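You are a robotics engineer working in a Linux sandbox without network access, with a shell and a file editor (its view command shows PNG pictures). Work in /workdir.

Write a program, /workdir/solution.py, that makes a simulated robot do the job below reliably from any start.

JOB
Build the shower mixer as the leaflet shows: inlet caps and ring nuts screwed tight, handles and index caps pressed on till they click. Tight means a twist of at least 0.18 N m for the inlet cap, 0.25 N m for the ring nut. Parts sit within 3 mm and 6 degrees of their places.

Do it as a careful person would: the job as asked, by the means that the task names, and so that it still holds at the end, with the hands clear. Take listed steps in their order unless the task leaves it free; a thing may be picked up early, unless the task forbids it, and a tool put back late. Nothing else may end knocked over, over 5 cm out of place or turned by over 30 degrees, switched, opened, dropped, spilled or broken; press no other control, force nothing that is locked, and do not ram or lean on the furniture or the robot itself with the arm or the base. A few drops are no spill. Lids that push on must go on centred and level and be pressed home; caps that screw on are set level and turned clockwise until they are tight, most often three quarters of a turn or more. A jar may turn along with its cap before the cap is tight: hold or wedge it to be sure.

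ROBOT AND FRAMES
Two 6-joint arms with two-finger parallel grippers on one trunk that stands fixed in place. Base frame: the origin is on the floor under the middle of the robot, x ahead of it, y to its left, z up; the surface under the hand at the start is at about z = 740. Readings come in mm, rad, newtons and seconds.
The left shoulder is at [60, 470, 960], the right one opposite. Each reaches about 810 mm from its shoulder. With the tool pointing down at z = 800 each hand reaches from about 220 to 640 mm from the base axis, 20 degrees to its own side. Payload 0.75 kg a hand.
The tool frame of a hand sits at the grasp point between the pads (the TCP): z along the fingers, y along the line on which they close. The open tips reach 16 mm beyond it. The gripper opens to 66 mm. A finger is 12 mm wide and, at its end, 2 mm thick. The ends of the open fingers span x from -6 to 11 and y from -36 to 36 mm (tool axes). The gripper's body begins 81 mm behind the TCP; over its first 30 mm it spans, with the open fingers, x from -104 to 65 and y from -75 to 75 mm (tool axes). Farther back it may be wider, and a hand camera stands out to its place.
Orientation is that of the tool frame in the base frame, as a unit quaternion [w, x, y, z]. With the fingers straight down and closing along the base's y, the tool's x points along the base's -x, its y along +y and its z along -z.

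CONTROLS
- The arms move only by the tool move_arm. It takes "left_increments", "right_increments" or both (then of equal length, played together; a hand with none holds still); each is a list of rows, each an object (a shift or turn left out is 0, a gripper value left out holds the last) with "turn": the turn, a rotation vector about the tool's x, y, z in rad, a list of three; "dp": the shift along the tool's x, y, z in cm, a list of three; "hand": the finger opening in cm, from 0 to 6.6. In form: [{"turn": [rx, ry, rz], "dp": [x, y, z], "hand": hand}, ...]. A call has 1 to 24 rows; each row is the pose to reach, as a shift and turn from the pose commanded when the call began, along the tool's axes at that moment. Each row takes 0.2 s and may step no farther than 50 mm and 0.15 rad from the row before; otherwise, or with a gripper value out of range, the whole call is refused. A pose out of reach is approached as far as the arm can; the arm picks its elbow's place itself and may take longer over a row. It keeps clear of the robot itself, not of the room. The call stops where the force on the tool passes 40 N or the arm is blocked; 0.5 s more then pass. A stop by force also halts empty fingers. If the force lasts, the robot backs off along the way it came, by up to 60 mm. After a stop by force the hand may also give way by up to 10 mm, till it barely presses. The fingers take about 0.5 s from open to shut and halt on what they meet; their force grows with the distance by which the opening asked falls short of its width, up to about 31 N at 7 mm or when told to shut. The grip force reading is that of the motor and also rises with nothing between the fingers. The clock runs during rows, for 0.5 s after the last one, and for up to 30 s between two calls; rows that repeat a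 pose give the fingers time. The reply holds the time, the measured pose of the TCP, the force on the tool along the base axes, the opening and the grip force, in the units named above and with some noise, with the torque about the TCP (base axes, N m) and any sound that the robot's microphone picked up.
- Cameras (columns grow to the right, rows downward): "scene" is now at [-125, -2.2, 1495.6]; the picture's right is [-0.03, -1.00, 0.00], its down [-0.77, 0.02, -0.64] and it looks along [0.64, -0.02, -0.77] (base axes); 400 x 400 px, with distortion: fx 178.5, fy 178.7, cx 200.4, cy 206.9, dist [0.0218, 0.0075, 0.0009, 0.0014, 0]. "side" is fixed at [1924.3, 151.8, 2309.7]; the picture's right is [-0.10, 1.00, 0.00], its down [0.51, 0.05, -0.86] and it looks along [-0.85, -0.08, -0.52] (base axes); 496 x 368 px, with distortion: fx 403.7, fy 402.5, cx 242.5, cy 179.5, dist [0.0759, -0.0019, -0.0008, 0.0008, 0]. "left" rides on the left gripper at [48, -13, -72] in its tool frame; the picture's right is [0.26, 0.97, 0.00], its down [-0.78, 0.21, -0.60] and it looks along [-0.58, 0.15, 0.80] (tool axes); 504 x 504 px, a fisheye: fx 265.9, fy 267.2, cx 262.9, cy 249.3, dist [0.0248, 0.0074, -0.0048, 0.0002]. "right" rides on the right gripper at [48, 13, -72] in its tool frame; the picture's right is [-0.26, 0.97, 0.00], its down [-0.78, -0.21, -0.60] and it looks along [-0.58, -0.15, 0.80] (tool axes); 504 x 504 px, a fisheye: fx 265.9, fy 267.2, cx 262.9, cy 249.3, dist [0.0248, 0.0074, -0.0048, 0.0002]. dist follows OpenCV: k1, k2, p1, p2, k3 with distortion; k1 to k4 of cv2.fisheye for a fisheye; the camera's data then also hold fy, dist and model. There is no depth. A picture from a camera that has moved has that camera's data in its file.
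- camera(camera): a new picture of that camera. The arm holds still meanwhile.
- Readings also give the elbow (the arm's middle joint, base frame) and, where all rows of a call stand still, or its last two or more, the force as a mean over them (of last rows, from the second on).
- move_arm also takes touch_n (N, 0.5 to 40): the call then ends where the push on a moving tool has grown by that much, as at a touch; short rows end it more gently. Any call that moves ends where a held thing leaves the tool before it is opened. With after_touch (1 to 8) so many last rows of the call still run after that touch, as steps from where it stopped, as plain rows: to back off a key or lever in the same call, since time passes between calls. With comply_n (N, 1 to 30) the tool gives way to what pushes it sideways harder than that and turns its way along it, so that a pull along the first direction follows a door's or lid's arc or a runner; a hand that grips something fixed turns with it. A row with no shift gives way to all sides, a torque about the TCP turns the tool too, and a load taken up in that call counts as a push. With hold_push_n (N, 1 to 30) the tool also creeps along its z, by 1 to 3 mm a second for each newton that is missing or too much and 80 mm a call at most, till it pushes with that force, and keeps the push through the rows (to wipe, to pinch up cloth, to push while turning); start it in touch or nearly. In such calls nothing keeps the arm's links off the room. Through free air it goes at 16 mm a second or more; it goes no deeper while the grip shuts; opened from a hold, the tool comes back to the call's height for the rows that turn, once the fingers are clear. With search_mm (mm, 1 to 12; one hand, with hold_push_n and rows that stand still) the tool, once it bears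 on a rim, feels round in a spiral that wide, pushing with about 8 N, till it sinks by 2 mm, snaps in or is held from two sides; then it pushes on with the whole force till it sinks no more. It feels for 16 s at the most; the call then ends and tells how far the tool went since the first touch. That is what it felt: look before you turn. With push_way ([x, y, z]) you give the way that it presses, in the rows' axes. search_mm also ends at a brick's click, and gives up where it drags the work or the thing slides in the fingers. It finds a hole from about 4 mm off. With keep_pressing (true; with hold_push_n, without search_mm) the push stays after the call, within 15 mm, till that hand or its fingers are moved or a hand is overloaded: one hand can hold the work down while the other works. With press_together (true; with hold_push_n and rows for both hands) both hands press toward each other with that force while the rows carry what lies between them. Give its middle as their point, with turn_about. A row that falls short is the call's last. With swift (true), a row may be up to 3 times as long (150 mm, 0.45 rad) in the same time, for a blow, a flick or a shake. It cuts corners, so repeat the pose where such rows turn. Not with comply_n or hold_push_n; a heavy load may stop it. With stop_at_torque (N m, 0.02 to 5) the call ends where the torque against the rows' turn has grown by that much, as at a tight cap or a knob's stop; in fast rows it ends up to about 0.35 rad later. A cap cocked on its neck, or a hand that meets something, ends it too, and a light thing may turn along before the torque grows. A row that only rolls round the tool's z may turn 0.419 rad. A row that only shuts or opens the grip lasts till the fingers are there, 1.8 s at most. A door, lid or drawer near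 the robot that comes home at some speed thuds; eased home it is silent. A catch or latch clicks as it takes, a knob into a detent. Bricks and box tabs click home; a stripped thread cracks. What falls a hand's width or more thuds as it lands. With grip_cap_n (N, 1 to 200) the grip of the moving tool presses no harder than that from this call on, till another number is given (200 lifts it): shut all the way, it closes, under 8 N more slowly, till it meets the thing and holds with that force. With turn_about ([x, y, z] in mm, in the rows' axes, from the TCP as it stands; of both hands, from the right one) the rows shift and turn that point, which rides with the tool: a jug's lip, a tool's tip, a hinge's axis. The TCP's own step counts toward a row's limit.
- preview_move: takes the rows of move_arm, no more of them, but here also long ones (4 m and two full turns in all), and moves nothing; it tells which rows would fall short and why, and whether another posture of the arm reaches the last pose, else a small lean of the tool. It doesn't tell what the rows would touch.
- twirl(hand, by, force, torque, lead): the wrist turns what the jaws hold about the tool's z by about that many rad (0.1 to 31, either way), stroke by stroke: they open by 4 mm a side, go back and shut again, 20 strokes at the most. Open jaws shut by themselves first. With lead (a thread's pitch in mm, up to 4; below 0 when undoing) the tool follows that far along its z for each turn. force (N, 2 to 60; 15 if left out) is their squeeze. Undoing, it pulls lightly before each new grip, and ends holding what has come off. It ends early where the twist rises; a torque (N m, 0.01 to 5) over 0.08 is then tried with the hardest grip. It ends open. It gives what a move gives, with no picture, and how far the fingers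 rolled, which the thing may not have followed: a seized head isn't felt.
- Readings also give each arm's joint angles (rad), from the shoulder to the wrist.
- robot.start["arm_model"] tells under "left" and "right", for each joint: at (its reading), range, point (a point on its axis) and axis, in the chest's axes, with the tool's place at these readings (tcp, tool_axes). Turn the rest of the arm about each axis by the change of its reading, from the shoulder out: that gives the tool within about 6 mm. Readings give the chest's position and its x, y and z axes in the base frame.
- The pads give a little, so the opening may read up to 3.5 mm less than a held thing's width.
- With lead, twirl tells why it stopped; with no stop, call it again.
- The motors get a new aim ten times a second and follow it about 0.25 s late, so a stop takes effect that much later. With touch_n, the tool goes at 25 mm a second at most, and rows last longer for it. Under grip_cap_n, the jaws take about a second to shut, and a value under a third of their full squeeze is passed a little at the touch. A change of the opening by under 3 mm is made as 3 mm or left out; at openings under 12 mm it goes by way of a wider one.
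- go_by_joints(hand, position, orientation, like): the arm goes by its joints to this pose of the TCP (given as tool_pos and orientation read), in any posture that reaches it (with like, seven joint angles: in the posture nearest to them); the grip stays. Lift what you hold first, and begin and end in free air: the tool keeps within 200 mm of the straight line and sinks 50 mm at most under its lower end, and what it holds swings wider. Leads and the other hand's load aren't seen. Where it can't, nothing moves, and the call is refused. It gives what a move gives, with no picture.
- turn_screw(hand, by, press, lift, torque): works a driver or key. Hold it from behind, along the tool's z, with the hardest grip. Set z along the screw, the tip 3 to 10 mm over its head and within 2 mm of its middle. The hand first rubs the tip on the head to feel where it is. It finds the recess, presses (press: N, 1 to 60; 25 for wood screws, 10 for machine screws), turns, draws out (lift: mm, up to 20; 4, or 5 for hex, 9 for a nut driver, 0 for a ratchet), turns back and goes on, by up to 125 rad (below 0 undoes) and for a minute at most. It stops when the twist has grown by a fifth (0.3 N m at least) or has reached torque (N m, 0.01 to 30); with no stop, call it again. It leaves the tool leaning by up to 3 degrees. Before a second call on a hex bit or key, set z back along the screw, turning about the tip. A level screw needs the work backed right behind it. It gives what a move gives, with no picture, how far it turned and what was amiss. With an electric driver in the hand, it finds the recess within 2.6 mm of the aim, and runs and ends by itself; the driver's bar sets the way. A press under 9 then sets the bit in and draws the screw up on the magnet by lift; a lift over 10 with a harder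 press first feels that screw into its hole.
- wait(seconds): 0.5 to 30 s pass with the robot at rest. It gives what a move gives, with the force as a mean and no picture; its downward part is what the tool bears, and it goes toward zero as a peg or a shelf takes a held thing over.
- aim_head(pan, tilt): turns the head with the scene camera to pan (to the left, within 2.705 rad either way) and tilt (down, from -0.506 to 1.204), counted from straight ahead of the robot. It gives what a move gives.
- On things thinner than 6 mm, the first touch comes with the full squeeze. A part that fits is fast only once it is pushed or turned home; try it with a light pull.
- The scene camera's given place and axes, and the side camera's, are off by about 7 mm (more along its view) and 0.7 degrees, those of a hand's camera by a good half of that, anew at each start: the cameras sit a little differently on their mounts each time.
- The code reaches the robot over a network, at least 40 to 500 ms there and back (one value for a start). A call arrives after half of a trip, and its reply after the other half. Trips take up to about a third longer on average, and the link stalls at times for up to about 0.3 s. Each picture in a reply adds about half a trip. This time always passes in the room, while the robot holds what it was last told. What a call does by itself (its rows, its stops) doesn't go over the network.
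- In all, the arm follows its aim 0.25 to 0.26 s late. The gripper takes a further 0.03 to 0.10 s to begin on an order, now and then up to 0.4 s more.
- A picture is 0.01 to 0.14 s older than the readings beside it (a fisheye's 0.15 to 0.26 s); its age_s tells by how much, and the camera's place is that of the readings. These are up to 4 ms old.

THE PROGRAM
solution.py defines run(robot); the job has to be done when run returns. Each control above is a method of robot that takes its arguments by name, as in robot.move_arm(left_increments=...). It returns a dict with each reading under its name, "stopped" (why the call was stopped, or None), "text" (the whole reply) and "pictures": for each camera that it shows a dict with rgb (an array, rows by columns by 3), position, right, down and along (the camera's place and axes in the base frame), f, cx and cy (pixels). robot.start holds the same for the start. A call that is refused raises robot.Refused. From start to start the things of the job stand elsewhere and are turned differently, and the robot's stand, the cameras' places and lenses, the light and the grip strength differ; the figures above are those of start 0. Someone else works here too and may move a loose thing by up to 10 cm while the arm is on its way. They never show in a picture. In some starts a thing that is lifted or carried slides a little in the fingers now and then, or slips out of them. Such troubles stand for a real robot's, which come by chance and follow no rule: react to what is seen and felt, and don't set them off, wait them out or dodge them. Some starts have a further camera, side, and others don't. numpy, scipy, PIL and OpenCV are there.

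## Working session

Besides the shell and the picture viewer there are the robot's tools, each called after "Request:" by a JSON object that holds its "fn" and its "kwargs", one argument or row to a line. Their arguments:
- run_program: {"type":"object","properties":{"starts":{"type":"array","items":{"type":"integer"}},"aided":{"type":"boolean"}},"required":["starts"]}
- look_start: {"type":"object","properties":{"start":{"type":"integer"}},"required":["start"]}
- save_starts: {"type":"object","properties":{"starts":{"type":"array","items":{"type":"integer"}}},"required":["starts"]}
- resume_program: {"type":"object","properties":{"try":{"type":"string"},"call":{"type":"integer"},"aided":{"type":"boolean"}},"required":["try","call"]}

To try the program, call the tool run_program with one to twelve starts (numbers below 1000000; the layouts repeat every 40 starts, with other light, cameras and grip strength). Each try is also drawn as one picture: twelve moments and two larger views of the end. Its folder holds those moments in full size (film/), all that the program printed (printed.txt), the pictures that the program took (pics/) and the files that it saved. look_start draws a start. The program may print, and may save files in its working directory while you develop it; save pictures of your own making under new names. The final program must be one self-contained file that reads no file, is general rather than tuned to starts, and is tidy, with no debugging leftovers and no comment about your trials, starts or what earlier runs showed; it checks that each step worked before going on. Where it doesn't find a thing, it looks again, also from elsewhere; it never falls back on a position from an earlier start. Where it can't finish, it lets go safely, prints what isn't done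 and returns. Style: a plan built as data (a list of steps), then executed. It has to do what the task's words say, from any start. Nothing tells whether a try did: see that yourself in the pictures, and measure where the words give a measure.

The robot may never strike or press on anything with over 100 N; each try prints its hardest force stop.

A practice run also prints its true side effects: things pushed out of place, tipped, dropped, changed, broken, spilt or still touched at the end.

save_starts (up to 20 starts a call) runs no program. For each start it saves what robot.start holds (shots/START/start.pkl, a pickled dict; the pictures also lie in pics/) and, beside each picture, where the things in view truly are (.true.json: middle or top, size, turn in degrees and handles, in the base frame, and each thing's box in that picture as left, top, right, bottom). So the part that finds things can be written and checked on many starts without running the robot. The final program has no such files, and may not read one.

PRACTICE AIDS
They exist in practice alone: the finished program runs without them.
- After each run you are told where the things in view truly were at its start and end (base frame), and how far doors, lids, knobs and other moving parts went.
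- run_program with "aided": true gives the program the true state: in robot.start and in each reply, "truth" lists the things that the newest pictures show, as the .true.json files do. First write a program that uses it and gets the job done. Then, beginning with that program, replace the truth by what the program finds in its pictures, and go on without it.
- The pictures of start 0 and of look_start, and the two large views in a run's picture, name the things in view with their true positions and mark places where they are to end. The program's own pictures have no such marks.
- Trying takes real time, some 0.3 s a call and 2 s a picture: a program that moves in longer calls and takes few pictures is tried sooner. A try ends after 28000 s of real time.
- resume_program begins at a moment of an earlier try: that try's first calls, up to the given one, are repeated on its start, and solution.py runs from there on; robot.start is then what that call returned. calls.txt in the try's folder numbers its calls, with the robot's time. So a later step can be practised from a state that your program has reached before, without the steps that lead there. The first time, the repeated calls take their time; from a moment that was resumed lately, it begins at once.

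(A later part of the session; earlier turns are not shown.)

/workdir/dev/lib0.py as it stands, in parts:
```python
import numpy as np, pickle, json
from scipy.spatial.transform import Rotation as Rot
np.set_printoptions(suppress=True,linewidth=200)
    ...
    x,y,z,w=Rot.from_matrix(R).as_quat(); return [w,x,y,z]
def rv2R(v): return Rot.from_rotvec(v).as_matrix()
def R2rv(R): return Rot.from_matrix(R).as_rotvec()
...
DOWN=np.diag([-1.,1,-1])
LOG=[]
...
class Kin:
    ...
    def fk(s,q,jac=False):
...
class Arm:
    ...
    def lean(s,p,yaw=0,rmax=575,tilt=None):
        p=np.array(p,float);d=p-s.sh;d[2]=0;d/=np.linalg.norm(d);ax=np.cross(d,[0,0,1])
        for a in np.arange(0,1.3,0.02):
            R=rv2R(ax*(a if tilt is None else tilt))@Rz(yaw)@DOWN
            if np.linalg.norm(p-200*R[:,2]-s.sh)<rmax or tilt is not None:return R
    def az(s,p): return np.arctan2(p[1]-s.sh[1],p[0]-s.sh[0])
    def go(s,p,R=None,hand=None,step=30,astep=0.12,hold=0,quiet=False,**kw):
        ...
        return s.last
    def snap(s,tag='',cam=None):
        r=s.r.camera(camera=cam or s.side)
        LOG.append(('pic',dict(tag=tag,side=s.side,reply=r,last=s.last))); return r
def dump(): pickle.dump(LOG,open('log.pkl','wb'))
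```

View /workdir/dev/m.png

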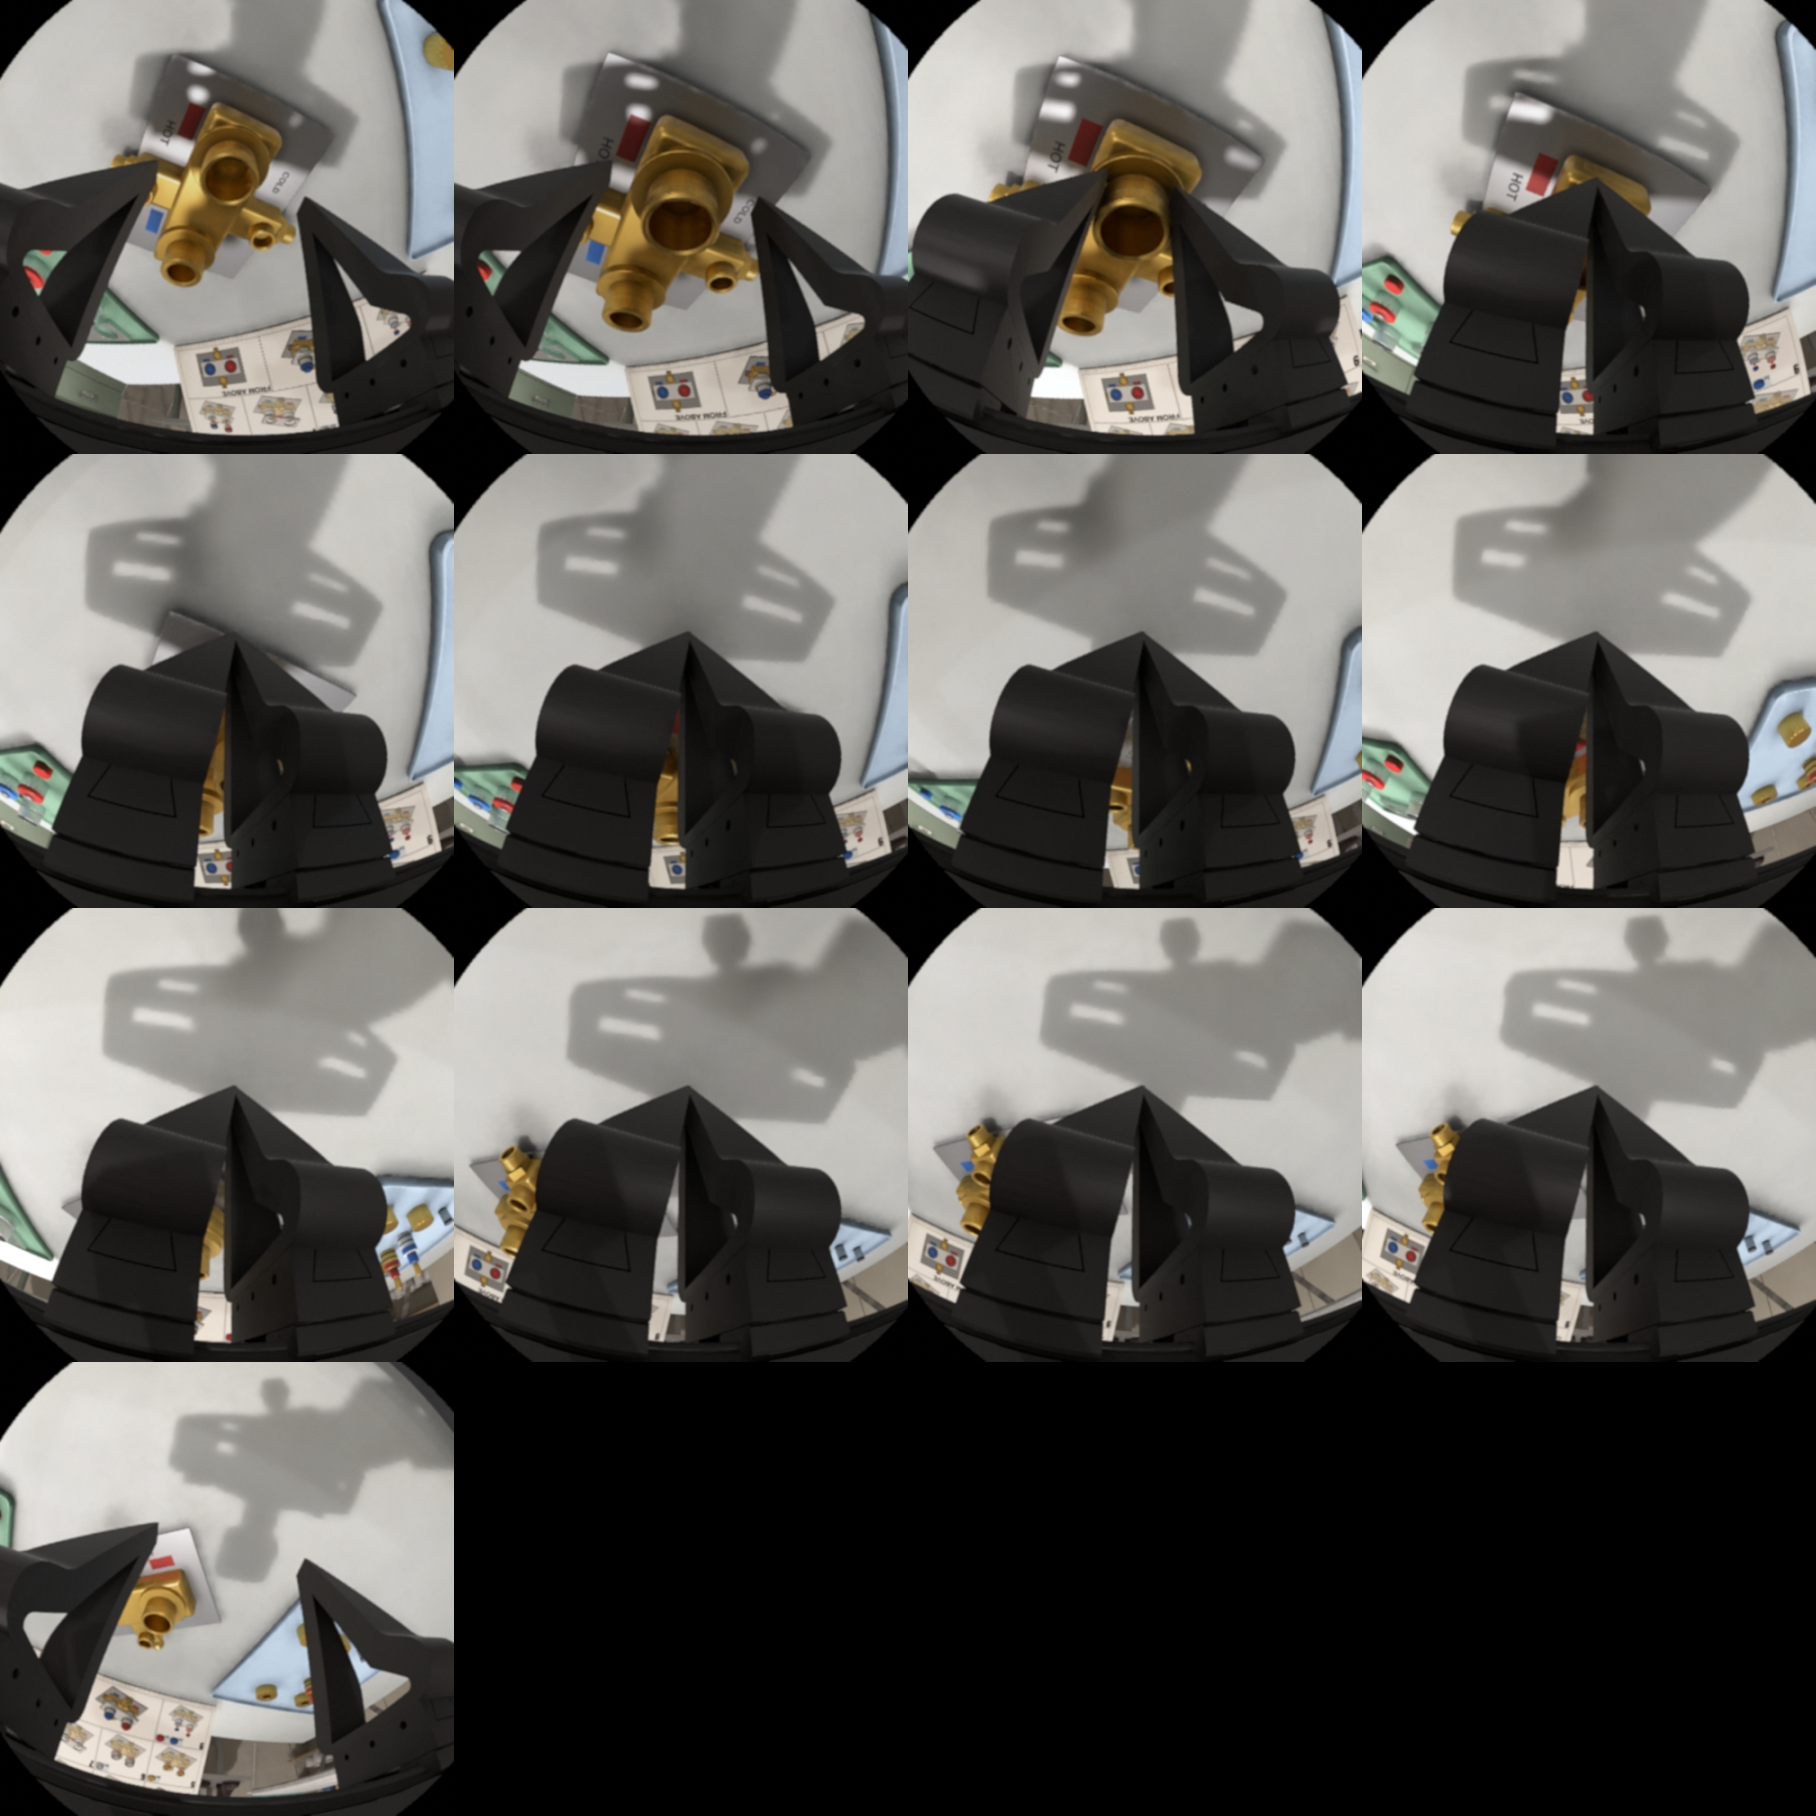

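```bash
cd /workdir && cat > dev/geo.py <<'E'
import numpy as np, cv2, pickle, json
np.set_printoptions(suppress=True,linewidth=200,precision=2)
def rv2R(v): return cv2.Rodrigues(np.asarray(v,float))[0]
def R2rv(R): return cv2.Rodrigues(np.ascontiguousarray(R))[0].ravel()
def Rz(a): return rv2R([0,0,a])
def q2R(q):
    w,x,y,z=np.array(q)/np.linalg.norm(q)
    return np.array([[1-2*(y*y+z*z),2*(x*y-z*w),2*(x*z+y*w)],[2*(x*y+z*w),1-2*(x*x+z*z),2*(y*z-x*w)],[2*(x*z-y*w),2*(y*z+x*w),1-2*(x*x+y*y)]])
def campose(p):
    R=np.array([p['right'],p['down'],p['along']]).T;u,_,v=np.linalg.svd(R);return u@v,np.array(p['position'])
def proj(p,X):
    k=p['dist']
    r=np.hypot(X[...,0],X[...,1])+1e-9;th=np.arctan2(r,X[...,2]);t2=th*th
    d=th*(1+t2*(k[0]+t2*(k[1]+t2*(k[2]+t2*k[3]))))/r
    return np.stack([p['cx']+p['f']*d*X[...,0],p['cy']+p['fy']*d*X[...,1]],-1)
def unproj(p,uv):
    uv=np.asarray(uv,float);k=p['dist']
    x=(uv[...,0]-p['cx'])/p['f'];y=(uv[...,1]-p['cy'])/p['fy'];r=np.hypot(x,y)+1e-9;th=r.copy()
    for i in range(8):
        t2=th*th;th=r/(1+t2*(k[0]+t2*(k[1]+t2*(k[2]+t2*k[3]))))
    return np.stack([np.sin(th)*x/r,np.sin(th)*y/r,np.cos(th)],-1)
def pics(run):
    out=[]
    for k,e in pickle.load(open(f'runs/{run}/log.pkl','rb')):
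        if k=='pic':
            p=dict(list(e['reply']['pictures'].values())[0]);p['truth']=e['reply'].get('truth');p['last']=e['last'];p['tag']=e['tag'];p['side']=e['side'];out.append(p)
    return out
def grid(p,box,s,name):
    im=cv2.resize(p['rgb'][box[1]:box[3],box[0]:box[2],::-1],None,fx=s,fy=s,interpolation=cv2.INTER_CUBIC)
    for x in range((box[0]+19)//20*20,box[2],20):
        for y in range((box[1]+19)//20*20,box[3],20):
            cv2.drawMarker(im,(int((x-box[0]+.5)*s),int((y-box[1]+.5)*s)),(0,255,0),0,6)
        cv2.putText(im,str(x),(int((x-box[0])*s)-10,12),0,0.4,(0,0,255))
    for y in range((box[1]+19)//20*20,box[3],20): cv2.putText(im,str(y),(0,int((y-box[1])*s)+5),0,0.4,(0,0,255))
    cv2.imwrite(name,im)
E
python3 -c "
import sys;sys.path.insert(0,'dev')
from geo import *
P=pics('005_start0')
for i,p in enumerate(P):print(i,p['tag'],p['position'])
grid(P[6],(100,20,400,240),5,'dev/m.png');grid(P[8],(110,0,410,290),4,'dev/m2.png')
"
```

```text
0 leaf [ 596.6 -146.6  977.7]
1 leaf [ 617.  -143.7  913.2]
2 leaf [599.3 -90.6 971.2]
3 leaf [600.4 -90.  895.7]
4 leaf [542.8 -22.2 931.9]
5 body [392.9 -43.  945.5]
6 body [413.9 -25.3 912.6]
7 body [430.4 -11.2 882.5]
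8 body [407.8  15.1 889.3]
9 body [469.4 -48.  881.4]
10 body [394.6 -40.2 881.6]
11 tray [ 391.7 -212.9  889. ]
12 tray [ 371.7 -154.1  866.7]
13 tray [ 470.4 -186.3  896.6]
14 tray [ 542.7 -274.5  894.6]
15 tray [ 371.9 -306.8  866.2]
16 tray [427.9 316.2 974.4]
17 tray [385.5 276.1 888.4]
18 tray [383.1 383.4 872.3]
19 tray [440.1 331.3 922.5]
20 tray [470.1 330.1 922.6]
21 tray [550.4 364.6 892.7]
```

View /workdir/dev/m.png

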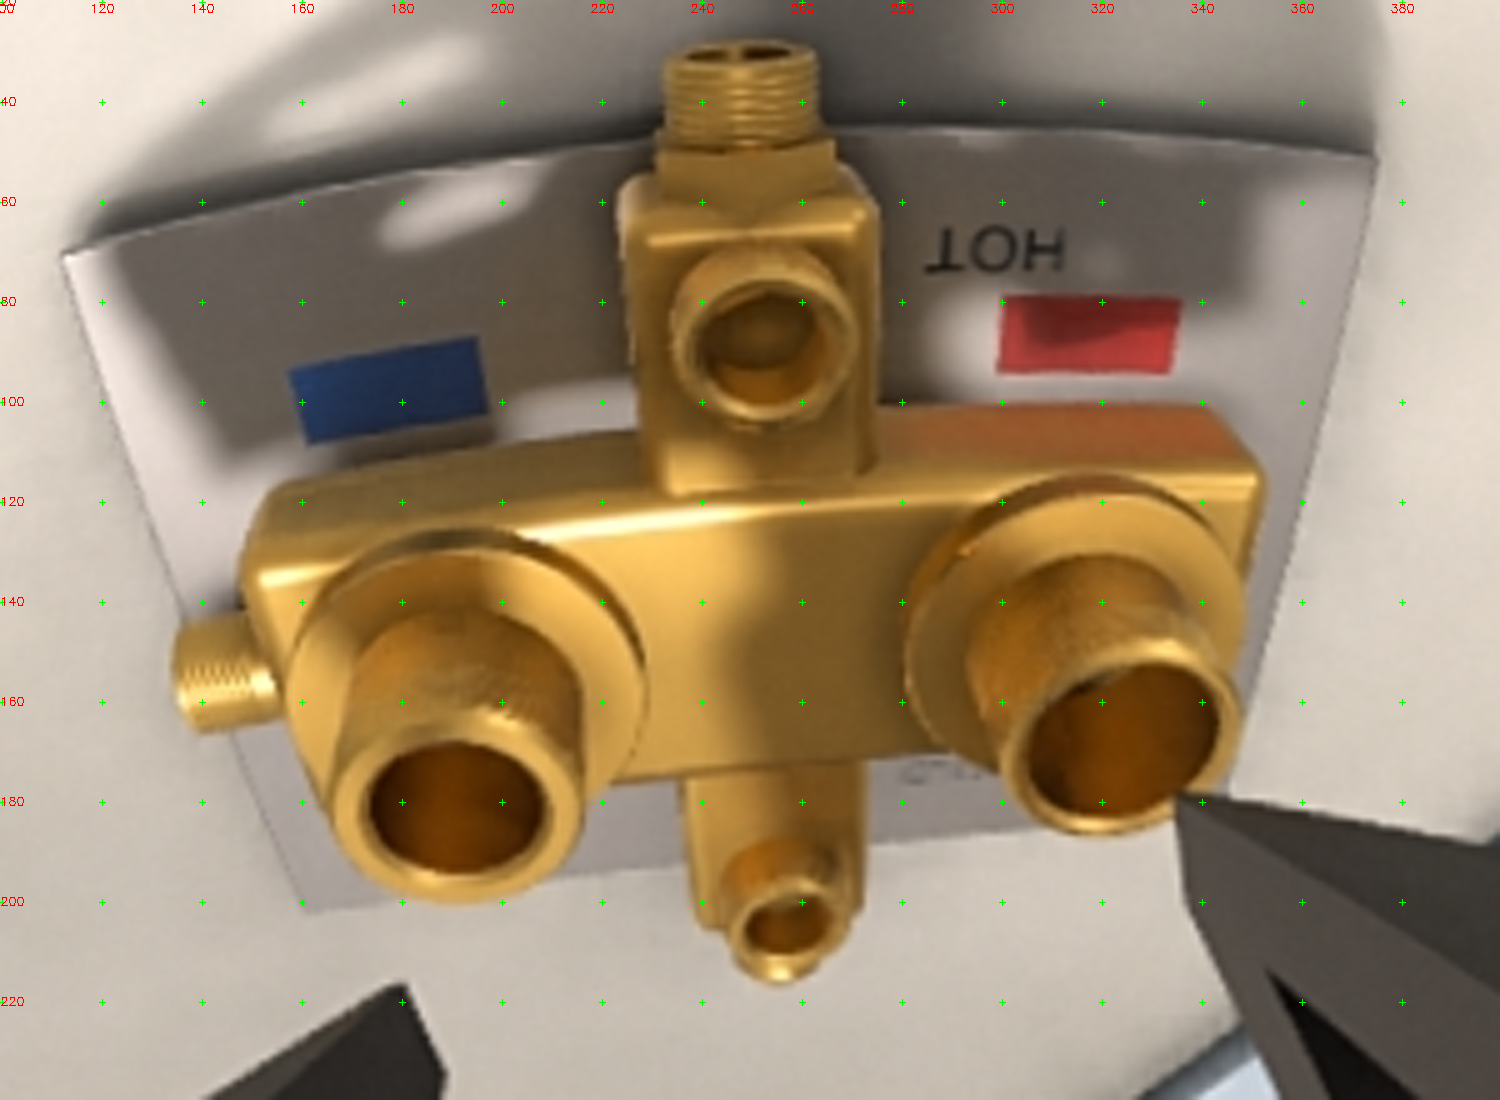

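View /workdir/dev/m2.png

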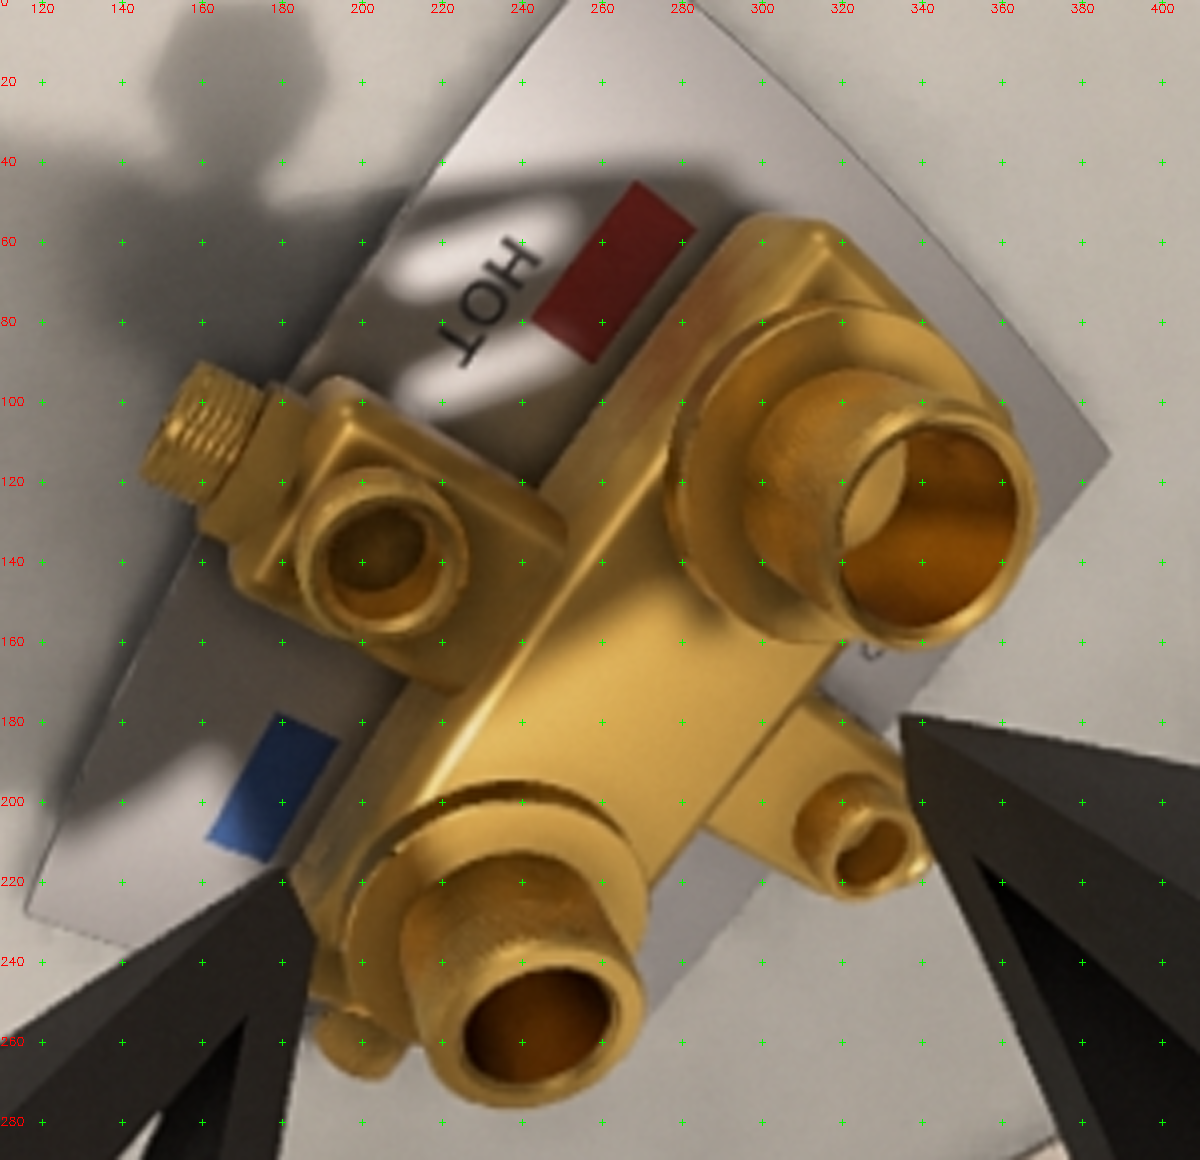

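```bash
cd /workdir && cat > dev/ba0.py <<'E'
import sys;sys.path.insert(0,'dev')
from geo import *
from scipy.optimize import least_squares
P=pics('005_start0')
g0=dict(px=85,py=62,lx0=33,lx1=57,ly0=-42,ly1=-30,tx=44,ro=16,rr=13,rb=11,fr=25,fz=35,iy=44,iz=40,io=10,ii=7.5)
A={6:((100,20,5),{'P+-':[(63,255)],'P--':[(1378,158)],'P++':[(307,913)],'L+10':[(290,370)],'L+00':[(477,337)],'L+01':[(488,413)],'L+11':[(307,444)],
 'L-00':[(1002,296)],'L-10':[(1182,298)],'L-11':[(1171,374)],'L-01':[(998,372)],
 'o+':[(330,808),(586,800),(460,903)],'i+':[(370,808),(545,803),(458,743),(458,875)],'o-':[(1000,755),(1240,715),(1100,835)],'i-':[(1028,752),(1218,718),(1130,662),(1110,818)],
 'f+':[(285,690),(648,680),(470,547)],'f-':[(908,660),(1090,495),(1247,620)],'O-':[(674,345),(853,335),(765,425)],'I-':[(692,345),(834,338),(762,280),(765,403)],'I+':[(745,925),(830,915),(787,890),(787,953)],'O+':[(728,925),(847,915)]}),
 8:((110,0,4),{'P+-':[(25,913)],'P-+':[(1111,454)],'L-10':[(637,181)],'L-11':[(697,231)],'L-01':[(593,364)],'L-00':[(531,319)],'L+00':[(277,711)],'L+01':[(339,741)],'L+11':[(267,863)],'L+10':[(205,840)],
 'i-':[(841,525),(1017,520),(935,421),(905,627)],'o-':[(1038,515),(910,650)],'i+':[(464,1030),(613,1015),(550,967),(525,1084)],'o+':[(645,1015),(515,1108)],'f-':[(682,480),(850,312),(810,643)],'f+':[(345,950),(520,800),(650,905)],
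 'O-':[(297,560),(468,555),(385,637)],'I-':[(320,560),(445,555),(385,502),(383,620)],'I+':[(836,858),(906,843),(878,820),(865,883)]})}
Rb=Rz(np.radians(-54));tb=np.array([488,41,740.])
def res(x):
    g=dict(zip(g0,x[12:]));r=[]
    for k,(i,((ox,oy,s),obs)) in enumerate(A.items()):
        R,t=campose(P[i]);R=rv2R(x[6*k:6*k+3])@Rb.T@R;t=Rb.T@(t-tb)+x[6*k+3:6*k+6]
        r+=list(x[6*k+3:6*k+6]*0.01)
        for n,pts in obs.items():
            for u in pts:
                d=R@unproj(P[i],[u[0]/s+ox-.5,u[1]/s+oy-.5]);sg=1 if n[1]=='+' else -1
                hit=lambda z:(t+d*(z-t[2])/d[2])[:2]
                if n[0]=='P': r+=list(hit(3)-[sg*g['px'],g['py']*(1 if n[2]=='+' else -1)])
                elif n[0]=='L': r+=list(hit(3)-[sg*g['lx'+n[2]],g['ly'+n[3]]])
                elif n[0] in 'oi': r.append(np.linalg.norm(hit(58)-[sg*g['tx'],0])-(g['ro'] if n[0]=='o' else g['rb' if sg>0 else 'rr']))
                elif n[0]=='f': r.append(np.linalg.norm(hit(g['fz'])-[sg*g['tx'],0])-g['fr'])
                else: r.append(np.linalg.norm(hit(g['iz'])-[0,sg*g['iy']])-g['io' if n[0]=='O' else 'ii'])
    return np.array(r)
s=least_squares(res,np.r_[np.zeros(12),list(g0.values())],loss='soft_l1',f_scale=0.3)
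print(s.x[:12].reshape(4,3)*[[57.3],[1],[57.3],[1]]);print({k:round(v,2) for k,v in zip(g0,s.x[12:].tolist())});print(s.fun.std(),s.fun)
E
python3 dev/ba0.py
```

```text
[[ -1.39   2.96  -2.1 ]
 [  2.9  -12.24  17.31]
 [ -1.32   3.35  -1.97]
 [  0.99  -6.53  18.8 ]]
{'px': 91.89, 'py': 66.5, 'lx0': 37.29, 'lx1': 64.49, 'ly0': -41.53, 'ly1': -29.18, 'tx': 43.88, 'ro': 16.72, 'rr': 13.5, 'rb': 11.37, 'fr': 25.49, 'fz': 35.87, 'iy': 49.48, 'iz': 38.03, 'io': 10.42, 'ii': 7.6}
0.2884471528131439 [ 0.03 -0.12  0.17 -0.21 -0.08 -0.14 -0.09  0.01  0.05 -0.14  0.1  -0.14  0.1   0.18 -0.08  0.23 -0.06  0.15  0.1  -0.1  -0.08 -0.14  0.34 -0.03  0.08 -0.16 -0.    0.19 -0.05  0.04 -0.39  0.2   0.34
 -0.29 -0.21 -0.23 -0.2   0.16 -0.2   0.2   0.34  0.41 -0.18  0.02  0.19  0.07 -0.13  0.2   0.82  0.45  0.59  0.05 -0.21 -0.78  0.01 -0.12 -0.2  -0.78  0.01 -0.07  0.19 -0.14  0.2  -0.19 -0.04  0.24
  0.1   0.34  0.23  0.06 -0.04 -0.06 -0.04 -0.11 -0.08  0.21 -0.18 -0.   -0.18  0.16 -0.21  0.16 -0.03  0.87 -0.02  0.3   0.05  0.06  0.1  -0.11  0.02  0.03 -0.17 -0.08 -0.74 -0.3   0.04 -0.12 -0.02
  0.23  0.52 -0.12  0.2   0.38  0.06  0.32 -0.65 -0.15 -1.11 -0.73]
```

```bash
cd /workdir && python3 - <<'E'
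import re
s=open('dev/lib0.py').read()
s=s.replace("from scipy.spatial.transform import Rotation as Rot","import cv2\nfrom scipy.spatial.transform import Rotation as Rot")
s=s.replace("def rv2R(v): return Rot.from_rotvec(v).as_matrix()","def rv2R(v): return cv2.Rodrigues(np.asarray(v,float))[0]")
s=s.replace("    def snap(s,","""    def goq(s,q,**kw):
        p,R=s.k.fk(q);return s.go(p,R,**kw)
    def snap(s,""")
open('dev/lib0.py','w').write(s)
E
cat dev/lib0.py > solution.py; cat >> solution.py <<'E'
def run(robot):
    L=Arm(robot,'left');R=Arm(robot,'right')
    b=[t for t in robot.start['truth'] if t['name']=='mixer body'][0]
    c=np.array(b['centre']);c[2]=0
    rng=np.random.default_rng(int(c[0]))
    r=robot.preview_move(left_increments=[dict(dp=[0,0,1])]);print(r)
    r=robot.preview_move(left_increments=[dict(dp=[-50,0,1])]);print(r)
    L.go([330,330,950],DOWN,quiet=True);R.go([330,-330,950],DOWN,quiet=True)
    for A,sg in((L,1),(R,-1)):
        A.go([360,sg*60,860],Rz(-sg*2.2)@DOWN,quiet=True)
        for h in(66,45,25,10,0):
            A.go(A.p,hand=h,hold=6,quiet=True);A.snap('fingers')
        A.go(A.p,hand=66,hold=3,quiet=True)
        A.go([400,sg*100,920],DOWN,quiet=True)
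        for k in range(12):
            p=c+[rng.uniform(-60,10),rng.uniform(-30,30)+sg*20,rng.uniform(845,910)]
            y=A.az(p)+[-1.2,0,1.2,0.6][k%4]
            Rg=rv2R(rng.normal(0,0.08,3))@A.lean(p,y,rmax=565)
            A.go(p,Rg,hold=2,quiet=True);A.snap('body')
        A.go([400,sg*100,930],DOWN,quiet=True)
        for k,(x,y,z) in enumerate([(440,280,900),(400,330,950),(500,250,880),(500,380,880),(570,300,880)]):
            p=np.array([x,sg*y,z]);A.go(p,A.lean(p,rng.uniform(-.5,.5)),hold=2,quiet=True);A.snap('tray')
        A.go([380,sg*60,880],DOWN,quiet=True)
        q0=A.qc.copy()
        for j in range(6):
            for d in [0.08,0.06,0.04,0.03,0.02,0.01,0,-0.01,0,0.01,0.02,0.03,0.04,0.05,0] if j in(1,2) else [0.04,0.02,0.01,0.005,0,-0.005,0,0.01,0.02,0.03,0]:
                q=q0.copy();q[j]+=d;A.goq(q,quiet=True);LOG[-1][1]['joint']=j
        A.go([330,sg*330,950],DOWN,quiet=True)
    dump()
E
```

```text
(no output)
```

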